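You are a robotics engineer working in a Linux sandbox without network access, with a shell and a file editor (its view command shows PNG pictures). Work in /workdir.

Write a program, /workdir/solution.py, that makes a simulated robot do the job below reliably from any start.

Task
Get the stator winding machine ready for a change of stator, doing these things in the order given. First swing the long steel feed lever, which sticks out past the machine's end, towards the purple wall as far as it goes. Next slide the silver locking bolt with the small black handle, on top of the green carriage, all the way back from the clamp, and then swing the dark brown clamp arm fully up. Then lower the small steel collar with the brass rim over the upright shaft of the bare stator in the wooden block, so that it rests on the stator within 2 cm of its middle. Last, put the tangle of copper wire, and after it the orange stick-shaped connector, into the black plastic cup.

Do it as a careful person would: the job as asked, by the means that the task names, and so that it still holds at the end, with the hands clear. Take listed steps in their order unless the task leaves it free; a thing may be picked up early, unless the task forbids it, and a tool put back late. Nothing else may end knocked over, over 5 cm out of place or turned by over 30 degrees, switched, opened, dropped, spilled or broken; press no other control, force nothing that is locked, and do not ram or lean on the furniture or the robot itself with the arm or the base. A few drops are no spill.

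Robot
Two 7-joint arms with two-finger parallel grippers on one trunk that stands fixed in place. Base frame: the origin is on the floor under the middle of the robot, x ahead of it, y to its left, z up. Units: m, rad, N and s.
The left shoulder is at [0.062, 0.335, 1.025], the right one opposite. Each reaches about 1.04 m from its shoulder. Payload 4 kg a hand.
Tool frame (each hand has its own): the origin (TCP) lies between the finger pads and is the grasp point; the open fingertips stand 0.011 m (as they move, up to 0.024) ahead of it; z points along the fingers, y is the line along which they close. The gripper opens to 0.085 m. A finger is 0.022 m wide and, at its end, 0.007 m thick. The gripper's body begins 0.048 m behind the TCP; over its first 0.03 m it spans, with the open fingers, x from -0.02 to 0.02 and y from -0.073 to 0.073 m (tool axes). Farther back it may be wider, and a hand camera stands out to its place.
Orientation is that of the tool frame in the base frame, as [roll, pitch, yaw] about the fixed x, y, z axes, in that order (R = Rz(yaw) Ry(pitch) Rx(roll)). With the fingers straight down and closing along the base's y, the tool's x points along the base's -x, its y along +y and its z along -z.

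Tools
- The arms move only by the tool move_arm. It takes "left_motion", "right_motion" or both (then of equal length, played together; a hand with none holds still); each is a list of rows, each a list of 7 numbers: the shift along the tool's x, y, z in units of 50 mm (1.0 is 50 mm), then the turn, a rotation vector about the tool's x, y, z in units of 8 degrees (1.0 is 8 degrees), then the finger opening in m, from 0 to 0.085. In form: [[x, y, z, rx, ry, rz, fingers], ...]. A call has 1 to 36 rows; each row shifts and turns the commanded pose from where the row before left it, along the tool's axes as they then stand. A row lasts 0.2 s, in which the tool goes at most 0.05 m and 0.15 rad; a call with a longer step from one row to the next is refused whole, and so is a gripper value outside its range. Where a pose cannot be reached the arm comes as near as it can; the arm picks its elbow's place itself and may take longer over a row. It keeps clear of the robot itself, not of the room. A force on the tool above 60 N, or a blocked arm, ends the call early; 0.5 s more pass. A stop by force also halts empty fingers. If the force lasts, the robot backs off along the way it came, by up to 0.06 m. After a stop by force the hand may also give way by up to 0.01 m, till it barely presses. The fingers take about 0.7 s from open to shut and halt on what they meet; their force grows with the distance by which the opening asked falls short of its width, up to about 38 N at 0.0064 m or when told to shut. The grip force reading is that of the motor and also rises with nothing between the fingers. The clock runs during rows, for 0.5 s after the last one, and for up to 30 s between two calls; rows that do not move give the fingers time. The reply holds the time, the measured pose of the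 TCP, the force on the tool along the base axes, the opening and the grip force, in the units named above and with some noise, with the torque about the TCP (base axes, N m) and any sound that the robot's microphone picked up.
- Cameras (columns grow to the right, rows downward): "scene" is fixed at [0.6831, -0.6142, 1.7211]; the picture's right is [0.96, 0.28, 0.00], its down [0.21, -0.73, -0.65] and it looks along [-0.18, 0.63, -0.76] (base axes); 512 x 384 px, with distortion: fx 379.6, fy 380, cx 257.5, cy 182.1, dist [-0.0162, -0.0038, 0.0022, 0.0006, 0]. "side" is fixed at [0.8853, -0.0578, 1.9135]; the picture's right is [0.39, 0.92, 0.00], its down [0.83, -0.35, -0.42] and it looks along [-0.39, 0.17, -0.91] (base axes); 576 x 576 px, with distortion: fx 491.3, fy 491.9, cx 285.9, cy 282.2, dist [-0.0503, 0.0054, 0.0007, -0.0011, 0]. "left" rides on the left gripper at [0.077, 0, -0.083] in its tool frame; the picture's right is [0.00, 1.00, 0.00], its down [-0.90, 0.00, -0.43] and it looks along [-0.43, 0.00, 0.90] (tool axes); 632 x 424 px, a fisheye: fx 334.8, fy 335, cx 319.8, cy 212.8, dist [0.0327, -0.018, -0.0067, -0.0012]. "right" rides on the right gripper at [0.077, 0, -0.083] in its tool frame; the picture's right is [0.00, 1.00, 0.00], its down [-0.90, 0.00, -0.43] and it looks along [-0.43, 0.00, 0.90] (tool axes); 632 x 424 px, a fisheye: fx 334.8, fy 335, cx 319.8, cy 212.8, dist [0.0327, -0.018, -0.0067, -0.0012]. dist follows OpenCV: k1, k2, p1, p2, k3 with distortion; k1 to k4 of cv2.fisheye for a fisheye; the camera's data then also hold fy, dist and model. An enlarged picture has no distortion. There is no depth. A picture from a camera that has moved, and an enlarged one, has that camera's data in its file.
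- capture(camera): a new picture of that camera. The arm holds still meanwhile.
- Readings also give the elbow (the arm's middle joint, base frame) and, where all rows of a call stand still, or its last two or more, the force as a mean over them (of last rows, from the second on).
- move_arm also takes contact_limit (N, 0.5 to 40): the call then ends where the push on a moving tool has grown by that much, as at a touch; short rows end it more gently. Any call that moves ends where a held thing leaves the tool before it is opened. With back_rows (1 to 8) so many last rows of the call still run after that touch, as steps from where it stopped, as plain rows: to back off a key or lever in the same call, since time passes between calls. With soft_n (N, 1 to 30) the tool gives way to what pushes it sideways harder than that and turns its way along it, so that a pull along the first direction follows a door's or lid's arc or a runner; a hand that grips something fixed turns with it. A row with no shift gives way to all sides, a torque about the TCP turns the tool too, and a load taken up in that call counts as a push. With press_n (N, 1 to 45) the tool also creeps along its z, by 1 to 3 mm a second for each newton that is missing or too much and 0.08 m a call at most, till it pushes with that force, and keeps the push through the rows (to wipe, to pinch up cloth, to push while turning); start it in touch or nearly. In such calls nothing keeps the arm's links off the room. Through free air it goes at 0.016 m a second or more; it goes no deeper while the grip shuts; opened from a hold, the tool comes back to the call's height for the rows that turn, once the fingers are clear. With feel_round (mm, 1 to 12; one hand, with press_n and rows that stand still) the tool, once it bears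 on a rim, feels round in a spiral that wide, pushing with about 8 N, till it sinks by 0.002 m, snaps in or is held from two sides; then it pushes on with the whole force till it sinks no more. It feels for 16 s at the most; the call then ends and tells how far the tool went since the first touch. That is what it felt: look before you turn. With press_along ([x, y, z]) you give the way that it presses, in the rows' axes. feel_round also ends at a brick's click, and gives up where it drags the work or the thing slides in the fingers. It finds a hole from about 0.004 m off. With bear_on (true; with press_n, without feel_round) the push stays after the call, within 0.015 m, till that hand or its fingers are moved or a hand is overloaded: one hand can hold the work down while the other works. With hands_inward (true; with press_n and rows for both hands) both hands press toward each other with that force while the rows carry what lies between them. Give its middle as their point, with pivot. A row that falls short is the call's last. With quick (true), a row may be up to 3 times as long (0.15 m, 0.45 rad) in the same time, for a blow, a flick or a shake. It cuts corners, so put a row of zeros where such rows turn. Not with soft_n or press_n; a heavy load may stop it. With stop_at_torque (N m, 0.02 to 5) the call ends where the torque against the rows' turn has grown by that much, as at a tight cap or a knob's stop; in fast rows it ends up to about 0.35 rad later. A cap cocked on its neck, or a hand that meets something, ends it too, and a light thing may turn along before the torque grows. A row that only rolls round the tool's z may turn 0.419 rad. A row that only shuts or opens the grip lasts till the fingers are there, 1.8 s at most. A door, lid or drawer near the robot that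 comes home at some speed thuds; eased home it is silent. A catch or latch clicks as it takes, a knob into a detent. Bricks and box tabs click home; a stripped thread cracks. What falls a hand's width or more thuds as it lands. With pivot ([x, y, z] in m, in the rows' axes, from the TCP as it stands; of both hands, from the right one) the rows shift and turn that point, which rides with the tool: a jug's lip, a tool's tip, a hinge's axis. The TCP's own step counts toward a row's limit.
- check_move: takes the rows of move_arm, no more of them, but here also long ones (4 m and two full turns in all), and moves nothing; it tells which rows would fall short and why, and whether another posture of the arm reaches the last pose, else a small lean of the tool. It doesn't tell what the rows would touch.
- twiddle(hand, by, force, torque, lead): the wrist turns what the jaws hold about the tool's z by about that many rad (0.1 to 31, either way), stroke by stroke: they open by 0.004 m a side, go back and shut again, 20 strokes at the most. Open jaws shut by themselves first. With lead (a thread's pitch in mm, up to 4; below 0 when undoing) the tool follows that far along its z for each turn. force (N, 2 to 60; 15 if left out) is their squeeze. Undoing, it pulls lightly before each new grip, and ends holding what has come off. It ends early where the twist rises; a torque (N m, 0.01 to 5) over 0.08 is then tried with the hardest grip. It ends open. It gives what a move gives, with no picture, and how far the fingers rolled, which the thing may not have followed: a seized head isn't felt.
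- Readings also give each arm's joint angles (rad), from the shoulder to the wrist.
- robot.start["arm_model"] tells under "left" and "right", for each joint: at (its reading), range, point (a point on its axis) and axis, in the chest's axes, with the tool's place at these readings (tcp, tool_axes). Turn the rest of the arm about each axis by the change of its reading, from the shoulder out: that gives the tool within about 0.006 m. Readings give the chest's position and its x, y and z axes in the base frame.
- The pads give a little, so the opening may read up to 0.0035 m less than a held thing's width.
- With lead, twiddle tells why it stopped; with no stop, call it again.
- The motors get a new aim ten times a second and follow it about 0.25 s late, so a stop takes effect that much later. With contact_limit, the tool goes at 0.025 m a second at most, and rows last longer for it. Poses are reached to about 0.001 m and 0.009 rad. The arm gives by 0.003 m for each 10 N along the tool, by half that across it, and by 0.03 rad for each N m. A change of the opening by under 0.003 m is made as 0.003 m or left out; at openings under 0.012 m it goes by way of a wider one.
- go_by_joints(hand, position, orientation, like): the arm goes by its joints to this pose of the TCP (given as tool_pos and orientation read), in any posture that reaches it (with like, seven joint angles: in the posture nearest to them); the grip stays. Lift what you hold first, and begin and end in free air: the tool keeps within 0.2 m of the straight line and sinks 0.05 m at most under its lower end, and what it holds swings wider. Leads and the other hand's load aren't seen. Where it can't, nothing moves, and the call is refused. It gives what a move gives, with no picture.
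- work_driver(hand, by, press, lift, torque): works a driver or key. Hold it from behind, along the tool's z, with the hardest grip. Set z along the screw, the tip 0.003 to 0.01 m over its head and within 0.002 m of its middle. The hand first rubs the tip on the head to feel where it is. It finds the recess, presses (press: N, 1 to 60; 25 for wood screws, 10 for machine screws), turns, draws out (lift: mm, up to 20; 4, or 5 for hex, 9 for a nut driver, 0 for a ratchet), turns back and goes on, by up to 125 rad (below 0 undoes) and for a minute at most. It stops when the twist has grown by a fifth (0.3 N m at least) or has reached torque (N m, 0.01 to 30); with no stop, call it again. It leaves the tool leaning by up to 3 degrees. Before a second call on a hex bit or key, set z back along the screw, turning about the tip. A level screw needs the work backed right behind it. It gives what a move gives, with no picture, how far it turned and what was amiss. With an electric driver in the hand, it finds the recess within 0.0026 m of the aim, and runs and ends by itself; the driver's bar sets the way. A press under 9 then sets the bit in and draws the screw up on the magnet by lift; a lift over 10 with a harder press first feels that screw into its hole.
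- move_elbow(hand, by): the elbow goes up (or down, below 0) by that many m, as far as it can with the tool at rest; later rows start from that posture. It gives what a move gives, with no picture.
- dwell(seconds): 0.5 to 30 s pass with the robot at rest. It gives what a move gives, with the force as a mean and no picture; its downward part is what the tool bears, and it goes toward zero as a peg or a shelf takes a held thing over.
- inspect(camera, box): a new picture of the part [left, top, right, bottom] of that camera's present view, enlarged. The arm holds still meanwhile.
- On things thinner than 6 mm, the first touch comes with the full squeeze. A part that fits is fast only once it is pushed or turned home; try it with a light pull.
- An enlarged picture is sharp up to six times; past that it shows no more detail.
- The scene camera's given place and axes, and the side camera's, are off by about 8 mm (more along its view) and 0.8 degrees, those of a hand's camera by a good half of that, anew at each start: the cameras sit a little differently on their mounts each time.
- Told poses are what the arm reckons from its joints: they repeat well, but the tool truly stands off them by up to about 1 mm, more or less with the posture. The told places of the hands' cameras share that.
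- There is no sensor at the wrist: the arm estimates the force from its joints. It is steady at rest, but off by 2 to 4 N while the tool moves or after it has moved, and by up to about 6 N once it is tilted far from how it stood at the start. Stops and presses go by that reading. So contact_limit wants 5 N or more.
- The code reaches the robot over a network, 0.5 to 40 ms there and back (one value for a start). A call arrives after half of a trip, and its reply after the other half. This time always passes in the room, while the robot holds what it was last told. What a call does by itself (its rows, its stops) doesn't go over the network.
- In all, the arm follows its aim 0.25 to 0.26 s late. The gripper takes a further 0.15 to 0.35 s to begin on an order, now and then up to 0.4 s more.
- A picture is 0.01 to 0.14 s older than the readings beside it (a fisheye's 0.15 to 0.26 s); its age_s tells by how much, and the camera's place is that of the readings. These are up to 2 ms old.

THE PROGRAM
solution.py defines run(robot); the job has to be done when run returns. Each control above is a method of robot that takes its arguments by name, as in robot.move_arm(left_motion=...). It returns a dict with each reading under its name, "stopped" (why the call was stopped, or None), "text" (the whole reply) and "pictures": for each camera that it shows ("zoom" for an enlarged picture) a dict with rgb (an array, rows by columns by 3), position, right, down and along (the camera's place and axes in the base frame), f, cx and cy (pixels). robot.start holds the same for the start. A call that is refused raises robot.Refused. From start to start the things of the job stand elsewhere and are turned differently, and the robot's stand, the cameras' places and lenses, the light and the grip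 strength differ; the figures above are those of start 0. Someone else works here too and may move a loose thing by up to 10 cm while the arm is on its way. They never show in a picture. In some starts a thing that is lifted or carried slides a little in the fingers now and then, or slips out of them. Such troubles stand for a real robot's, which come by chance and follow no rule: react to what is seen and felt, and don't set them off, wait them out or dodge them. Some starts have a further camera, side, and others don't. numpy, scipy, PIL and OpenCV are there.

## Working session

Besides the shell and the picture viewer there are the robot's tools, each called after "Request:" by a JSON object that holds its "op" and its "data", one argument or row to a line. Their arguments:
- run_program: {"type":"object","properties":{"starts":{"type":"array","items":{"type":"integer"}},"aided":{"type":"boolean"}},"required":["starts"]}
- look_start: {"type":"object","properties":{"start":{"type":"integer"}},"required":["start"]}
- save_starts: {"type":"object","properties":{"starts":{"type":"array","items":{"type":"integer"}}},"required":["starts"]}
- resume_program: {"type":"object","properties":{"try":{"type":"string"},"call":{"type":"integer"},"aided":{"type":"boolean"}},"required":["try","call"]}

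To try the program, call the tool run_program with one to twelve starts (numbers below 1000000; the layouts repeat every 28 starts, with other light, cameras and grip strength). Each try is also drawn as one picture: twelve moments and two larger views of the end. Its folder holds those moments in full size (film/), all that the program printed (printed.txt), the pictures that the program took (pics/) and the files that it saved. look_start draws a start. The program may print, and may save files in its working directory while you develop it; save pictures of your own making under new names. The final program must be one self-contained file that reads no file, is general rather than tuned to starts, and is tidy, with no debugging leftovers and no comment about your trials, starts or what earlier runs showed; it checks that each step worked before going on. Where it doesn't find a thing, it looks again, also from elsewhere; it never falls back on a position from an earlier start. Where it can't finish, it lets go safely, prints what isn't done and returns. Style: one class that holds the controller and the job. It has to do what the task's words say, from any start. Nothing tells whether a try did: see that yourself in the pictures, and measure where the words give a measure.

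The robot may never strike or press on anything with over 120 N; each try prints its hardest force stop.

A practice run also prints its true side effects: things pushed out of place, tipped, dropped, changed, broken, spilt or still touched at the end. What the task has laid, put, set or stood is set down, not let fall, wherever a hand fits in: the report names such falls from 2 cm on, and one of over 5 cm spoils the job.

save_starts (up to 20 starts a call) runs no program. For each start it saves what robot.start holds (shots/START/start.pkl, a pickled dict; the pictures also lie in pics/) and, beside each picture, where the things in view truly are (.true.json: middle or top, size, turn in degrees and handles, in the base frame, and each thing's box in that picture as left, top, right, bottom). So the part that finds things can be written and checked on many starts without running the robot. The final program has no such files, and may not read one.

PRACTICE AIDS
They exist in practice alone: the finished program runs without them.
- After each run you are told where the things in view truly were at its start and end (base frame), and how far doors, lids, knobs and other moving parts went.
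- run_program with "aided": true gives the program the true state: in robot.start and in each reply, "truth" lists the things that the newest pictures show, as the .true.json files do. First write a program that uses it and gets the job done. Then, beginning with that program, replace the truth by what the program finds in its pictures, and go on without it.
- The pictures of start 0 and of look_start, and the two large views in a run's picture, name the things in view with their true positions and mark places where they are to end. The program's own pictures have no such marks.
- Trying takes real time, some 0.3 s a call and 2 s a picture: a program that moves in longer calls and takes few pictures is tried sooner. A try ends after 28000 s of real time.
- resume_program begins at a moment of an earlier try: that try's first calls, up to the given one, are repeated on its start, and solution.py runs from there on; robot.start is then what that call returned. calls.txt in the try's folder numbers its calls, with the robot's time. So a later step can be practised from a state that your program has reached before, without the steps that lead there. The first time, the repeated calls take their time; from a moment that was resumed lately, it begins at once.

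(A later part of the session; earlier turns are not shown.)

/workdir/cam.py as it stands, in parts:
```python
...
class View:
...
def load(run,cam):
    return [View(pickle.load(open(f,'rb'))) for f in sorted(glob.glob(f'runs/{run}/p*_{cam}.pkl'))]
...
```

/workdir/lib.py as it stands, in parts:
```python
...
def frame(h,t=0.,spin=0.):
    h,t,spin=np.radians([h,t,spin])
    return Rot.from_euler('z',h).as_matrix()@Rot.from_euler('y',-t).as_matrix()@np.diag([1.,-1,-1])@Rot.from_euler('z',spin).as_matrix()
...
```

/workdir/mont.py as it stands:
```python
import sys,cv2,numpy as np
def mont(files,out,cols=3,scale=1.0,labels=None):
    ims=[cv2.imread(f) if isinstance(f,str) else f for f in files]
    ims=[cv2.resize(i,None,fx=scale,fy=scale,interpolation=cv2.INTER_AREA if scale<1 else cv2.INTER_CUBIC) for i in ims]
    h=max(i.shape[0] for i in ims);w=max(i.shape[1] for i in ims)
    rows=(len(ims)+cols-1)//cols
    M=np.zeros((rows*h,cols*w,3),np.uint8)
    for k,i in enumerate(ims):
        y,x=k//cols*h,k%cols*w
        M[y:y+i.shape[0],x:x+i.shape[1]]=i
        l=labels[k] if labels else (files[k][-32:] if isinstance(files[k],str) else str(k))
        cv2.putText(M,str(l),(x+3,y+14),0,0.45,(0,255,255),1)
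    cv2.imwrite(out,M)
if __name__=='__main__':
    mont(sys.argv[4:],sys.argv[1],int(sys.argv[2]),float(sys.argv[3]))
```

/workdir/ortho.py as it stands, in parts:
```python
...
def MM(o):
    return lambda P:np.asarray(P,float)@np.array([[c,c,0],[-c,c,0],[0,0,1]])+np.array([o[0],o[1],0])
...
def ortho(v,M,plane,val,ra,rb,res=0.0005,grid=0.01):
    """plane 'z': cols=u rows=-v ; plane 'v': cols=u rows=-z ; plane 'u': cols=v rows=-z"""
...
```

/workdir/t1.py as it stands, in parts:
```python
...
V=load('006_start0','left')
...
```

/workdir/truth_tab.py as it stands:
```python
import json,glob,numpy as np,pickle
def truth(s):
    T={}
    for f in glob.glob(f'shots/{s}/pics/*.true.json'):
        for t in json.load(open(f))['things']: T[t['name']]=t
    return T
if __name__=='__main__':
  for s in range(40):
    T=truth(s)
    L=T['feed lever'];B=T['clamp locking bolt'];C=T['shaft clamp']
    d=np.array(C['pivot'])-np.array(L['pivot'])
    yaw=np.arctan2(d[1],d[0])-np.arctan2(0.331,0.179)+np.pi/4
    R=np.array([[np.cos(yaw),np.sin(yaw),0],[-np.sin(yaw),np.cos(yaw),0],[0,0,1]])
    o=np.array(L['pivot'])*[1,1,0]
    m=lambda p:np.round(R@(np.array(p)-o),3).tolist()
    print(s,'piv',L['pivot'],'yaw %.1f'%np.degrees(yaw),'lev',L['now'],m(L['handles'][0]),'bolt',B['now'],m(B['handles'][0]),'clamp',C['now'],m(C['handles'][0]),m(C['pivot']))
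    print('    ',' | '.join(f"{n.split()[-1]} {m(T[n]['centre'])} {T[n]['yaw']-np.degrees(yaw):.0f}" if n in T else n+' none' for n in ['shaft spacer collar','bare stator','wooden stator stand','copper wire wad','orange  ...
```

View /workdir/v/a.png

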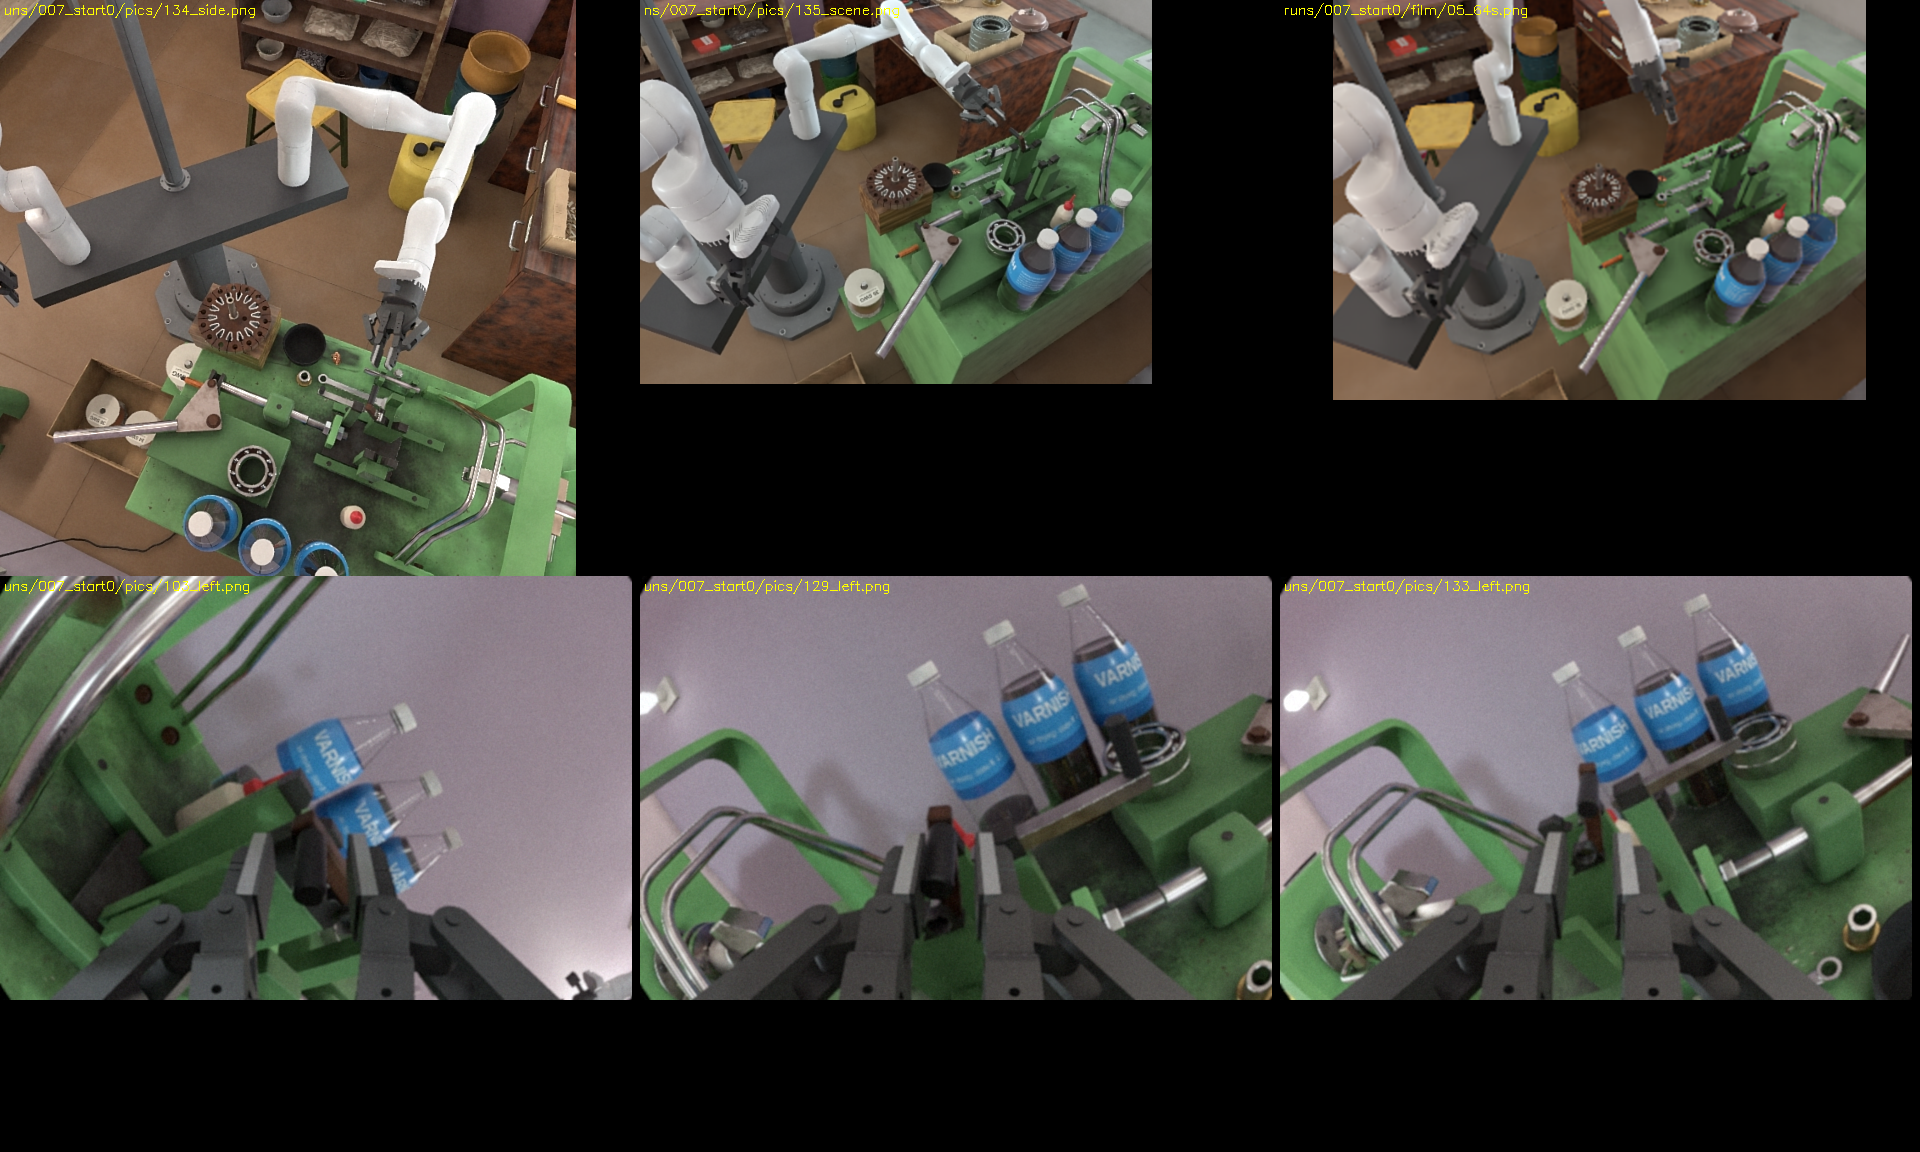

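```bash
cd /workdir; python3 - <<'E'
from t1 import *
np.set_printoptions(suppress=True)
# tubes: rectify onto v planes / measure through two views
ims=[ortho(V[k],M,'u',0.46,(-0.15,0.3),(0.85,1.2),0.001) for k in (7,8,9)]
S=View(pickle.load(open('shots/1/start.pkl','rb'))['pictures']['side'])
ims.append(ortho(S,MM([0.718,-0.081]),'z',1.0,(0.25,0.7),(-0.1,0.3),0.001))
ims.append(ortho(V[8],M,'v',0.2,(0.25,0.7),(0.85,1.2),0.001))
ims.append(ortho(V[7],M,'v',0.2,(0.25,0.7),(0.85,1.2),0.001))
mont(ims,'v/a.png',3)
E
```

```text
(no output)
```

View /workdir/v/a.png

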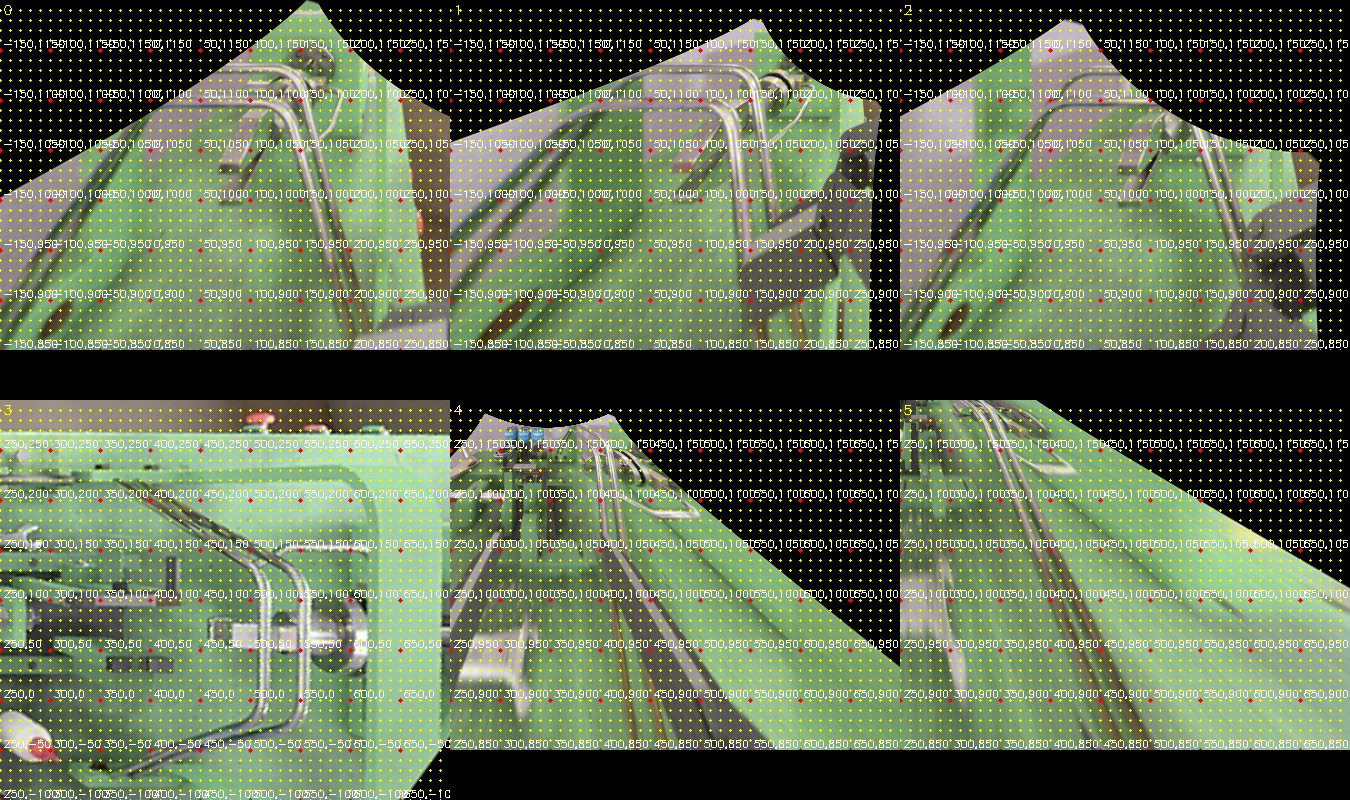

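```bash
cd /workdir; cat > p_head.py <<'E'
"""Make the stator winding machine ready for a change of stator.

The hand cameras calibrate themselves from a few overlapping pictures, a model of the
machine is fitted to those pictures, and every move is planned against that model.

Machine frame: the origin lies on the machine's bed under the feed lever's pivot, u runs
along the push rod towards the carriage, v away from the purple wall, and w up.
A hand's pose is six numbers: the TCP (base frame), the lean of the fingers from straight
down (a heading times an angle), and the heading of the side that carries the camera.
"""
import itertools
from types import SimpleNamespace

import cv2
import numpy as np
from scipy import ndimage
from scipy.spatial.transform import Rotation

HANDS = ("left", "right")
UP = np.array([0.0, 0.0, 1.0])
FINGERS_DOWN = np.diag([1.0, -1.0, -1.0])
CAMERA_PLACE = np.array([0.077, 0.0, -0.083])
CAMERA_ALONG = np.array([-0.43, 0.0, 0.903])
FULL_OPEN = 0.085

# The machine's dimensions, in the machine frame.
BED_HEIGHT = 0.85
BED = ((-0.109, 0.45), (-0.213, 0.282))
LEVER_HEIGHT, LEVER_GRIP, LEVER_LENGTH, LEVER_WIDTH = 0.082, 0.26, 0.30, 0.022
LEVER_IN, LEVER_OUT = np.radians([152.0, 208.0])
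CARRIAGE_TRAVEL = 0.07
BOLT_PEG, BOLT_TRAVEL, BOLT_GUIDE_TOP = np.array([0.2335, 0.1075, 0.21]), 0.055, 0.197
CLAMP_HINGE, CLAMP_RADIUS = np.array([0.291, 0.146, 0.168]), 0.0485
CLAMP_DOWN, CLAMP_UP = np.radians([8.3, 123.3])
PEG_WIDTH = 0.012
FIXED_BLOCKS = (
    ((-0.098, 0.165), (-0.105, 0.024), (0.0, 0.068)),  # lever pedestal
    ((-0.048, 0.02), (-0.04, 0.078), (0.068, 0.089)),  # lever plate
    ((-0.075, -0.04), (-0.05, 0.01), (0.068, 0.089)),
    ((-0.048, -0.019), (0.053, 0.097), (0.04, 0.07)),  # yoke
    ((0.085, 0.133), (0.05, 0.10), (0.0, 0.082)),  # push rod guide
    ((0.21, 0.45), (0.005, 0.145), (0.0, 0.024)),  # rails
    ((0.225, 0.35), (0.03, 0.116), (0.0, 0.165)),  # carriage
    ((0.238, 0.262), (0.097, 0.118), (0.0, BOLT_GUIDE_TOP)),  # bolt post
    ((0.295, 0.33), (0.11, 0.162), (0.0, 0.135)),  # bracket
    ((0.28, 0.345), (0.205, 0.268), (0.0, 0.012)),  # rod rest
    ((0.275, 0.355), (0.212, 0.242), (0.0, 0.038)),
    ((0.39, 0.5), (0.22, 0.25), (0.0, 0.06)),  # foot of the guard
    ((0.45, 1.2), (-0.12, 0.15), (0.0, 0.29)),  # wire guides and flyer
    ((0.48, 1.2), (-0.15, 0.32), (-0.3, 0.48)),  # guard and controls
    ((0.03, 0.33), (-0.21, -0.115), (0.0, 0.28)),  # varnish bottles
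    ((0.07, 0.15), (-0.1, -0.02), (0.0, 0.11)),  # bearings
    ((0.295, 0.335), (-0.08, -0.04), (0.0, 0.14)),  # oil bottle
    ((-1.0, 1.5), (-0.5, -0.27), (-0.85, 1.5)),  # wall
)
FIXED_RODS = (
    ((-0.02, 0.075, 0.055), (0.24, 0.075, 0.055), 0.01),  # push rod
    ((0.246, 0.226, 0.033), (0.372, 0.226, 0.033), 0.005),  # rod on its rest
    ((0.41, 0.235, 0.03), (0.46, 0.14, 0.25), 0.012),  # wire guide
)

# The loose things.
STAND_SIZE = np.array([0.16, 0.12, 0.10])
STATOR_RADIUS, STATOR_FACE, HUB_TOP, SHAFT_TOP, SHAFT_RADIUS = 0.076, 0.118, 0.129, 0.204, 0.0075
COLLAR_HEIGHT, COLLAR_RADIUS, RIM_RADIUS, RIM_HEIGHT = 0.030, 0.0125, 0.017, 0.006
CUP_HEIGHT, CUP_RADIUS, CUP_FOOT_RADIUS, CUP_FLOOR = 0.04, 0.046, 0.038, 0.004
WIRE_HEIGHT = 0.011
CONNECTOR_LENGTH, CONNECTOR_RADIUS = 0.066, 0.0065


class Unfinished(Exception):
    """A step of the job can't be done."""


def unit(vector):
    return vector / (np.linalg.norm(vector, axis=-1, keepdims=True) + 1e-12)


def wrap(angle):
    return (angle + np.pi) % (2 * np.pi) - np.pi


def level(heading):
    """Level unit vectors with these headings."""
    return np.stack([np.cos(heading), np.sin(heading), np.zeros_like(heading)], -1)


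def bearing(vector):
    return np.arctan2(vector[..., 1], vector[..., 0])


def turn(rotvec):
    """Rotation matrices of rotation vectors, for any leading shape."""
    rotvec = np.asarray(rotvec, float)
    return Rotation.from_rotvec(rotvec.reshape(-1, 3)).as_matrix().reshape(rotvec.shape + (3,))


def grid(*axes):
    """All combinations of the values given for each column."""
    return np.array(list(itertools.product(*axes)), float)


def axes_of(pose):
    """The tool axes (as columns) of poses."""
    swing = np.stack([pose[..., 4], -pose[..., 3], np.zeros(pose.shape[:-1])], -1)
    return turn(swing) @ turn(pose[..., 5:6] * UP) @ FINGERS_DOWN


def pose_of(place, axes):
    """Poses from TCP places and tool axes."""
    along = axes[..., 2]
    lean = unit(along[..., :2]) * np.arccos(np.clip(-along[..., 2:], -1, 1))
    pose = np.zeros(np.broadcast_shapes(np.shape(place)[:-1], along.shape[:-1]) + (6,))
    pose[..., :3], pose[..., 3:5] = place, lean
    rest = FINGERS_DOWN @ np.swapaxes(axes_of(pose), -1, -2) @ axes
    pose[..., 5] = bearing(rest[..., 0])
    return pose


def leaning(heading, tilt, spin=0.0):
    """Tool axes with the fingers tilted towards a heading; without spin the camera is on top."""
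    heading, tilt, spin = np.broadcast_arrays(heading, tilt, spin)
    return (turn(heading[..., None] * UP) @ turn(tilt[..., None] * [0, -1, 0])
            @ FINGERS_DOWN @ turn(spin[..., None] * UP))


def shifted(pose, shift):
    return pose + np.concatenate([shift, np.zeros_like(shift)], -1)


def between(poses, step=0.015, angle=0.1):
    """A path through poses, filled in with short steps."""
    path = [poses[0]]
    for start, end in zip(poses, poses[1:]):
        change = end - start
        count = max(np.linalg.norm(change[:3]) / step, np.linalg.norm(change[3:]) / angle)
        path.extend(np.linspace(start, end, int(np.ceil(count)) + 1)[1:])
    return np.array(path)


def finger_tip(opening):
    """How far the fingertips stand ahead of the TCP at an opening."""
    return -0.033 + np.sqrt(0.0575 ** 2 - (opening / 2 - 0.0055) ** 2)


def hand_balls(opening):
    """The hand as balls in the tool frame: x, y, z and radius."""
    half, tip = opening / 2, finger_tip(opening)
    crank = np.arccos((half - 0.0055) / 0.0575) - 0.99
    knuckle = np.array([half + 0.0257, tip - 0.051])
    links = (((half + 0.0037, tip - 0.0037), (half + 0.0037, tip - 0.02), 0.0073, 0.0042),
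             ((half + 0.006, tip - 0.025), (half + 0.0077, tip - 0.0445), 0.007, 0.006),
             ((half + 0.014, tip - 0.046), knuckle, 0.007, 0.0075),
             (knuckle, (0.0306 + 0.0317 * np.cos(crank), -0.0835 + 0.0317 * np.sin(crank)), 0.007, 0.0075),
             ((half + 0.0077, tip - 0.0445), (0.0132, -0.0775), 0.013, 0.007))
    balls = [(x * across, side * y, z, radius)
             for start, end, across, radius in links for y, z in np.linspace(start, end, 3)
             for side in (-1, 1) for x in (-1, 1)]
    balls += [(0, y, -0.08, 0.021) for y in (-0.025, 0, 0.025)]
    balls += [(0, 0, z, 0.043) for z in (-0.11, -0.135)]
    balls += [(0, 0, z, 0.05) for z in np.arange(-0.17, -0.33, -0.035)]
    balls += [(0.083, 0, -0.096, 0.024), (0.055, 0, -0.11, 0.02)]
    balls += [(0.058, y, -0.157, 0.025) for y in (-0.028, 0, 0.028)]
    return np.array(balls)


def block_distance(points, bounds):
    bounds = np.asarray(bounds)
    out = np.maximum(bounds[:, 0] - points, points - bounds[:, 1])
    return np.linalg.norm(np.maximum(out, 0), axis=-1) + np.minimum(out.max(-1), 0)


def rod_distance(points, start, end, radius):
    start, span = np.asarray(start), np.subtract(end, start)
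    share = np.clip((points - start) @ span / (span @ span), 0, 1)
    return np.linalg.norm(points - start - share[..., None] * span, axis=-1) - radius


def drum_distance(points, foot, height, radius, wall=None):
    """Distance from an upright drum, or from its wall; radius is a pair: at the foot and the top."""
    rise = points[..., 2] - foot[2]
    out = np.linalg.norm(points[..., :2] - foot[:2], axis=-1) - np.interp(rise, (0, height), radius)
    if wall:
        out = np.abs(out) - wall / 2
    over = np.maximum(rise - height, -rise)
    return np.hypot(np.maximum(out, 0), np.maximum(over, 0)) + np.minimum(np.maximum(out, over), 0)
E
cat > p_plan.py <<'E'

    # ----- The model of the workplace -----

    def to_base(self, points):
        return np.asarray(points, float) @ self.machine.axes.T + self.machine.origin

    def to_machine(self, points):
        return (points - self.machine.origin) @ self.machine.axes

    def free_space(self, points, spare):
        """How far points (base frame) are from everything known, but for the things to spare."""
        local = self.to_machine(points)
        gaps = [block_distance(local, bounds) for bounds in FIXED_BLOCKS]
        gaps += [rod_distance(local, *rod) for rod in FIXED_RODS]
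        gaps.append(block_distance(local, BED + ((-BED_HEIGHT, 0.0),)) + (0.008 if "bed" in spare else 0))
        if "lever" not in spare:
            way = level(self.machine.lever)
            gaps.append(rod_distance(local, 0.06 * way + LEVER_HEIGHT * UP,
                                     LEVER_LENGTH * way + LEVER_HEIGHT * UP, LEVER_WIDTH / 2))
        if "pegs" not in spare:
            gaps.append(block_distance(local, ((0.17, 0.42), (0.095, 0.152), (0.165, 0.223))))
        for name, thing in self.things.items():
            if name in spare:
                continue
            if name == "stator":
                half = STAND_SIZE / 2
                gaps.append(block_distance((points - thing.place - half[2] * UP) @ turn(thing.heading * UP),
                                           np.stack([-half, half], 1)))
                gaps.append(drum_distance(points, thing.place + STAND_SIZE[2] * UP,
                                          STATOR_FACE + 0.004 - STAND_SIZE[2], (STATOR_RADIUS,) * 2))
                if "shaft" not in spare:
                    gaps.append(drum_distance(points, thing.place, SHAFT_TOP, (SHAFT_RADIUS,) * 2))
            elif name == "cup":
                gaps.append(drum_distance(points, thing.place, CUP_HEIGHT, (CUP_FOOT_RADIUS, CUP_RADIUS), 0.004))
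            elif name == "collar":
                gaps.append(np.linalg.norm(points - thing.place, axis=-1) - 0.02)
        return np.min(gaps, 0)

    def clearance(self, poses, opening, spare=(), load=None):
        """The least gap between the hand (and its load, as balls) and its surroundings at poses."""
        balls = hand_balls(opening) if load is None else np.vstack([hand_balls(opening), load])
        points = poses[..., None, :3] + balls[:, :3] @ np.swapaxes(axes_of(poses), -1, -2)
        return (self.free_space(points, spare) - balls[:, 3]).min(-1)

    def reach(self, hand, poses):
        """What the arm has to spare at poses, in metres; below zero they are out of its reach."""
        arm = self.arms[hand]
        along = axes_of(poses)[..., 2]
        span = poses[..., :3] - arm.wrist * along - arm.shoulder
        length, out = np.linalg.norm(span, axis=-1), np.linalg.norm(span[..., :2], axis=-1)
        bend = np.arccos(np.clip((length ** 2 + arm.fore ** 2 - arm.upper ** 2) / (2 * length * arm.fore), -1, 1))
        slope = np.arctan2(span[..., 2], out) - bend
        forearm = level(bearing(span)) * np.cos(slope)[..., None] + np.sin(slope)[..., None] * UP
        wrist_bend = np.arccos(np.clip((forearm * along).sum(-1), -1, 1))
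        roll = np.abs(poses[..., 5] - bearing(span))
        return np.min([arm.upper + arm.fore - 0.008 - length, out - 0.2,
                       0.25 * (arm.bend_limit - 0.04 - wrist_bend), 0.1 * (2.5 - roll)], 0)

    def route(self, hand, goal, opening, spare=(), load=None):
        """A short path with good clearance from where the hand is to a goal."""
        start, shoulder = self.aim[hand], self.arms[hand].shoulder
        ends = np.array([start, goal])
        inward = -level(bearing(ends[:, :3] - shoulder))
        aside = level(bearing(goal - start) + np.pi / 2)
        options = [[start, goal]]
        for height, pull, swerve in grid((0.0, 0.13, 0.17, 0.22, 0.27, 0.32), (0, 0.05, 0.12), (0, -0.08, 0.08)):
            rise = np.maximum(self.machine.origin[2] + height - ends[:, 2:3], 0)
            first, last = shifted(ends, rise * UP + pull * inward)
            options.append([start, first, shifted((first + last) / 2, swerve * aside), last, goal])
        options.sort(key=lambda stops: np.linalg.norm(np.diff(stops, axis=0)[:, :3], axis=1).sum())
        at_ends = self.clearance(ends, opening, spare, load) - 0.002
        best, best_lack = None, np.inf
        for stops in options:
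            path = between(stops)
            stretch = min(0.0, self.reach(hand, ends).min()) - self.reach(hand, path).min()
            if stretch > 0:
                continue
            from_ends = np.linalg.norm(path[:, None, :3] - ends[:, :3], axis=-1)
            wanted = np.minimum(0.025, (at_ends + 0.2 * from_ends).min(1))
            gaps = self.clearance(path, opening, spare, load)
            lack = (wanted - gaps).max()
            if lack <= 0:
                return stops[1:]
            if lack < best_lack and gaps.min() > min(0.004, at_ends.min()):
                best, best_lack = stops[1:], lack
        return best

    def grasps(self, hand, name):
        """Ways to take a thing, the best first: each with its pose, hover pose and opening."""
        thing = self.things[name]
        tilts = np.radians(np.arange(-20, 61, 5))
        if name == "collar":
            headings, floor, top, width = np.radians(np.arange(0, 360, 10)), RIM_HEIGHT + 0.002, COLLAR_HEIGHT, 0.025
            foot, liked_tilt, slides = thing.place - COLLAR_HEIGHT / 2 * UP, 0.5, (0,)
            tilts = tilts[(tilts > 0.15) & (tilts < 0.8)]
        elif name == "wire":
            headings, floor, top, width = np.radians(np.arange(0, 360, 10)), 0.0015, WIRE_HEIGHT, 0.022
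            foot, liked_tilt, slides = thing.place - WIRE_HEIGHT / 2 * UP, 0.15, (0,)
        else:
            headings = thing.heading + np.radians([0, -8, 8, 180, 172, 188])
            floor, top, width = 0.0015, 2 * CONNECTOR_RADIUS, 2 * CONNECTOR_RADIUS
            foot, liked_tilt, slides = thing.place - CONNECTOR_RADIUS * UP, 0.2, (0, -0.008, 0.008)
        heading, tilt, slide, slant = grid(headings, tilts, slides, (0, 1)).T
        axes = leaning(heading, tilt)
        pad = grid(np.linspace(-0.011, 0.011, 12), (0,), finger_tip(width) - np.linspace(0, 0.037, 19))
        pad = pad @ np.swapaxes(axes, 1, 2)
        rise = floor - pad[..., 2].min(1)
        touching = (pad[..., 2] + rise[:, None] < top)[..., None]
        middle = (pad * touching).sum(1) / touching.sum(1)
        places = foot + slide[:, None] * level(thing.heading) - middle * [1, 1, 0] + rise[:, None] * UP
        poses = pose_of(places, axes)
        back = np.where(slant[:, None] > 0, -axes[..., 2], UP)
        steps = np.array([0, 0.015, 0.03, 0.05, 0.08])
        ways = shifted(poses[:, None], steps[:, None] * back[:, None])
        reach = self.reach(hand, ways).min(1)
        opening = {"collar": 0.042, "wire": 0.044, "connector": 0.028}[name]
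        ok = reach > 0
        gap = np.full(len(poses), -1.0)
        if ok.any():
            gap[ok] = self.clearance(ways[ok], opening, (name, "bed")).min(1)
        askew = np.abs(np.sin(heading - thing.heading)) if name != "collar" else 0
        merit = (np.minimum(gap, 0.009) + 0.15 * np.minimum(reach, 0.03) - 0.006 * np.abs(tilt - liked_tilt)
                 - 0.005 * askew - 0.15 * np.abs(slide) - 0.0004 * slant
                 - 0.0004 * np.abs(poses[:, 5] - bearing(foot - self.arms[hand].shoulder)))
        return [SimpleNamespace(hand=hand, pose=poses[k], hover=ways[k, -1], opening=opening, width=width,
                                merit=merit[k], gap=gap[k], reach=reach[k], tilt=tilt[k], heading=heading[k])
                for k in np.argsort(-merit) if gap[k] > 0.001]

    def cup_drops(self, hand, name, axes, centre, way, width):
        """Ways to lay a thing in the cup, the best first; it is held with these tool axes, at a
        centre (tool frame), and lies along a level way."""
        cup = self.things["cup"].place
        half = CONNECTOR_LENGTH / 2 - 0.004 if name == "connector" else 0.008
        radius = CONNECTOR_RADIUS if name == "connector" else WIRE_HEIGHT / 2
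        load = np.array([np.append(centre + k * half * (way @ axes), radius) for k in (-1, 0, 1)])
        spots = np.vstack([np.zeros(3), (0.006 if name == "connector" else 0.014) * level(np.arange(6) * np.pi / 3)])
        yaw, pitch, roll, spot = grid(np.radians(np.arange(0, 360, 15)), np.radians([0, -12, 12, -24, 24]),
                                      np.radians([0, -15, 15]), range(len(spots))).T
        new = (turn(yaw[:, None] * UP) @ turn(pitch[:, None] * np.cross(UP, way)) @ turn(roll[:, None] * way) @ axes)
        balls = np.vstack([load, hand_balls(width + 0.01)[:12]])
        lowest = ((balls[:, :3] @ np.swapaxes(new, 1, 2))[..., 2] - balls[:, 3]).min(1)
        under = WIRE_HEIGHT if name == "connector" else 0.0
        places = cup + spots[spot.astype(int)] - (new @ centre) * [1, 1, 0]
        places[:, 2] += CUP_FLOOR + under + 0.002 - lowest
        fall = (places + new @ centre)[:, 2] - cup[2] - CUP_FLOOR - radius
        poses = pose_of(places, new)
        ways = shifted(poses[:, None], np.array([0, 0.02, 0.045, 0.07])[:, None] * UP)
        reach = self.reach(hand, ways).min(1)
        ok = reach > 0
        gap = np.full(len(poses), -1.0)
        if ok.any():
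            gap[ok] = self.clearance(ways[ok], width + 0.01, (name, "bed"), load).min(1)
        merit = (np.minimum(gap, 0.007) + 0.15 * np.minimum(reach, 0.02) - 0.2 * fall
                 - 0.001 * (np.abs(roll) + np.abs(pitch)) - 0.0003 * (spot > 0)
                 - 0.0004 * np.abs(poses[:, 5] - bearing(cup - self.arms[hand].shoulder)))
        return [SimpleNamespace(pose=poses[k], hover=ways[k, -1], load=load, merit=merit[k], gap=gap[k],
                                reach=reach[k], fall=fall[k], par=np.degrees([yaw[k], pitch[k], roll[k]]), spot=spot[k])
                for k in np.argsort(-merit) if gap[k] > 0.001]
E
cat > t2.py <<'E'
import pickle,time,sys
src=open('p_head.py').read()+'''
class W:
    def __init__(self,start):
        self.arms={}
        for hand in HANDS:
            m=start['arm_model'][hand];j=np.array(m['point'])
            d=lambda a,b:np.linalg.norm(np.subtract(a,b))
            self.arms[hand]=SimpleNamespace(shoulder=j[1]+start['chest position'],upper=d(j[3],j[1]),fore=d(j[5],j[3]),wrist=d(m['tcp'],j[5]),bend_limit=m['range'][5][1])
'''+open('p_plan.py').read()
exec(src)
from truth_tab import truth
np.set_printoptions(suppress=True,precision=3,linewidth=200)
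def world(s):
    T=truth(s)
    if 'fan canopy' not in T:T['fan canopy']={'centre':T['canopy black']['top']}
    w=W(pickle.load(open(f'shots/{s}/start.pkl','rb')))
    w.machine=SimpleNamespace(origin=np.array(T['feed lever']['pivot'][:2]+[0.85]),axes=turn(np.pi/4*UP),lever=LEVER_OUT)
    th=lambda n,z=None,dy=0:SimpleNamespace(place=np.array(T[n]['centre'][:2]+[z or T[n]['centre'][2]]),heading=np.radians(T[n].get('yaw',0)+dy))
    w.things=dict(stator=th('wooden stator stand',0.85),cup=th('fan canopy',0.85),collar=th('shaft spacer collar'),wire=th('copper wire wad'),connector=th('orange lead connector',0.8565,90))
    return w
if __name__=='__main__':
  for s in range(28):
    w=world(s);out=f'{s:2d}'
    for name in('collar','wire','connector'):
        for hand in HANDS:
            G=w.grasps(hand,name)
            if not G:continue
            g=G[0];out+=f' | {name[:4]} {hand[0]} h{wrap(g.heading-np.pi/4)*57.3:.0f} t{g.tilt*57.3:.0f} g{g.gap*1e3:.0f} r{g.reach*1e3:.0f}'
            if name!='collar':
                A=axes_of(g.pose);D=w.cup_drops(hand,name,A,(w.things[name].place-g.pose[:3])@A,level(w.things[name].heading),g.width)
                out+=f' -> g{D[0].gap*1e3:.0f} r{D[0].reach*1e3:.0f} f{D[0].fall*1e3:.0f} {wrap(np.radians(D[0].par[0])+g.heading-np.pi/4)*57.3:.0f},{D[0].par[1]:.0f},{D[0].par[2]:.0f}' if D else ' -> none'
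        if name=='collar':del w.things['collar']
    print(out,flush=True)
E
time python3 t2.py
```

```text
 0 | coll l h-65 t25 g2 r174 | coll r h-65 t25 g2 r42 | wire l h-5 t5 g10 r91 -> g11 r129 f2 -35,0,0 | wire r h5 t15 g7 r17 -> g9 r66 f2 -25,0,0 | conn l h-8 t50 g11 r24 -> g8 r235 f25 -68,24,0 | conn r h0 t35 g9 r179 -> g8 r42 f25 0,24,0
 1 | coll l h-75 t45 g7 r219 | coll r h-55 t40 g2 r36 | wire l h-65 t10 g10 r84 -> g9 r140 f2 -95,0,0 | wire r h-25 t40 g9 r28 -> g2 r39 f4 5,12,-15 | conn l h-8 t60 g8 r39 -> g6 r141 f19 -68,12,0 | conn r h0 t40 g9 r193 -> g5 r42 f13 -60,0,0
 2 | conn r h-8 t40 g9 r183 -> g6 r63 f19 -23,12,-15
 3 | coll l h-105 t40 g5 r161 | wire l h-85 t10 g6 r137 -> g7 r159 f2 -40,0,0 | wire r h-35 t20 g6 r18 -> g5 r39 f2 -5,0,-15 | conn l h-8 t40 g9 r8 -> g5 r172 f13 -98,0,0 | conn r h-8 t40 g9 r113 -> g8 r75 f25 -8,24,0
 4 | wire l h5 t5 g11 r44 -> g10 r71 f2 -25,0,0 | wire r h15 t25 g4 r29 -> g9 r9 f2 15,0,-15 | conn r h-8 t40 g9 r183 -> g8 r29 f25 -8,24,0
 5 | wire l h-35 t30 g1 r169 -> g12 r68 f4 -35,12,-15 | conn r h-8 t40 g9 r204 -> g6 r21 f19 -23,12,-15
 6 | wire l h-45 t10 g4 r121 -> g10 r127 f2 -30,0,0 | conn l h-8 t40 g9 r19 -> g5 r160 f13 -98,0,0 | conn r h-8 t40 g9 r153 -> g6 r62 f19 -23,12,-15
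 7 | wire l h-135 t15 g9 r83 -> g7 r153 f2 -30,0,0 | wire r h25 t35 g5 r33 -> g6 r14 f5 10,-24,0 | conn l h-8 t40 g9 r20 -> g5 r161 f13 -98,0,0 | conn r h-8 t40 g9 r153 -> g8 r21 f25 -8,24,0
 8 | wire l h-45 t10 g8 r119 -> g7 r123 f2 -105,0,0 | wire r h-35 t35 g11 r27 -> g12 r27 f5 -5,-24,0 | conn l h-8 t55 g9 r21 -> g6 r190 f19 -83,12,0 | conn r h0 t50 g9 r137 -> g8 r95 f25 -15,24,-15
 9 | conn l h-8 t40 g10 r39 -> g5 r151 f13 -98,0,0 | conn r h-8 t40 g10 r196 -> g5 r25 f19 -23,12,0
10 | conn r h-8 t40 g10 r204 -> g6 r19 f19 -23,12,-15
11 | conn l h-8 t40 g9 r8 -> g5 r167 f13 -98,0,0 | conn r h-8 t40 g9 r113 -> g8 r54 f25 -8,24,0
12 | wire l h-75 t10 g2 r143 -> g10 r171 f2 -30,0,0 | conn l h-8 t40 g10 r68 -> g5 r152 f13 -98,0,0 | conn r h-8 t40 g10 r129 -> g8 r20 f25 7,24,0
13 | coll l h-115 t45 g4 r136 | conn l h-8 t40 g9 r21 -> g5 r160 f13 -98,0,0 | conn r h-8 t40 g9 r153 -> g8 r20 f25 7,24,0
14 | wire l h-45 t10 g3 r151 -> g10 r179 f2 -30,0,0 | conn l h-8 t40 g10 r76 -> g5 r151 f13 -98,0,0 | conn r h-8 t40 g10 r130 -> g8 r22 f25 -8,24,0
15 | wire l h-15 t0 g8 r64 -> g11 r103 f2 -15,0,0 | wire r h5 t35 g1 r26 -> none | conn l h-8 t40 g9 r80 -> g5 r145 f13 -98,0,0 | conn r h-8 t40 g9 r175 -> g5 r24 f19 -23,12,0
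16 | coll l h-115 t45 g2 r130 | wire l h-15 t5 g5 r56 -> g8 r89 f2 -30,0,0 | conn l h-8 t40 g9 r32 -> g5 r153 f13 -98,0,0 | conn r h-8 t40 g9 r201 -> g6 r17 f19 -23,12,-15
17 | wire l h-75 t10 g7 r101 -> g7 r111 f2 -105,0,0 | wire r h-25 t25 g6 r49 -> g6 r50 f2 -10,0,-15 | conn r h-8 t40 g9 r151 -> g8 r67 f25 -8,24,0
18 | wire l h-45 t10 g2 r159 -> g10 r163 f2 -30,0,0 | wire r h-35 t25 g4 r83 -> g12 r69 f4 -5,12,-15 | conn r h-8 t40 g10 r73 -> g5 r19 f13 -98,0,0
19 | coll l h-65 t20 g4 r190 | coll r h-65 t20 g4 r31 | wire l h-155 t10 g9 r66 -> g10 r191 f2 -35,0,0 | wire r h5 t30 g12 r67 -> g7 r78 f4 -25,-12,0 | conn l h0 t35 g9 r39 -> g5 r158 f13 -90,0,0 | conn r h0 t35 g9 r153 -> g8 r51 f25 0,24,0
20 | coll l h-135 t15 g6 r54 | coll r h-15 t10 g4 r15 | wire l h-45 t15 g9 r107 -> g9 r148 f2 -105,0,0 | wire r h-35 t45 g11 r33 -> g8 r28 f5 -5,24,-15 | conn l h-8 t45 g9 r43 -> g8 r189 f25 -68,24,0 | conn r h0 t35 g9 r196 -> g6 r50 f19 -15,12,-15
21 | wire l h-155 t10 g9 r74 -> g10 r157 f2 -35,0,0 | wire r h-5 t15 g11 r29 -> g8 r85 f2 -20,0,0 | conn l h-8 t40 g9 r8 -> g5 r173 f13 -98,0,0 | conn r h-8 t40 g9 r113 -> g8 r80 f25 -8,24,0
22 | conn l h-8 t40 g10 r20 -> g5 r159 f13 -98,0,0 | conn r h-8 t40 g10 r153 -> g6 r58 f19 -23,12,-15
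23 | wire l h-45 t10 g1 r73 -> g10 r90 f2 -30,0,0 | wire r h-35 t30 g2 r5 -> g3 r36 f2 -5,0,-15 | conn r h-8 t40 g9 r183 -> g6 r72 f19 -23,12,-15
24 | coll l h-105 t20 g9 r115 | coll r h-45 t20 g3 r46 | wire l h-5 t10 g9 r69 -> g10 r135 f2 -35,0,0 | wire r h5 t35 g12 r40 -> g6 r13 f5 5,24,0 | conn l h-8 t55 g9 r38 -> g8 r232 f25 -68,24,0 | conn r h0 t35 g9 r196 -> g6 r58 f19 -15,12,-15
25 | wire l h-25 t0 g9 r73 -> g11 r113 f2 -40,0,0 | wire r h-5 t20 g8 r28 -> g6 r22 f2 10,0,-15 | conn l h-8 t40 g9 r21 -> g5 r165 f13 -98,0,0 | conn r h-8 t40 g9 r153 -> g8 r50 f25 -8,24,0
26 | coll l h-75 t30 g11 r230 | coll r h-65 t25 g9 r33 | wire l h-105 t10 g10 r155 -> g10 r182 f2 -30,0,0 | wire r h25 t20 g12 r41 -> g12 r19 f2 -5,0,15 | conn l h0 t50 g9 r40 -> g6 r158 f19 -90,12,0 | conn r h0 t50 g9 r107 -> g8 r106 f25 -15,24,-15
27 | wire l h-95 t10 g10 r80 -> g10 r116 f2 -35,0,0 | wire r h5 t40 g2 r29 -> g2 r25 f4 -25,12,0 | conn l h-8 t40 g9 r32 -> g5 r154 f13 -98,0,0 | conn r h-8 t40 g9 r197 -> g6 r21 f19 -23,12,-15
real	3m42.700s
user	2m42.130s
sys	1m0.497s
```

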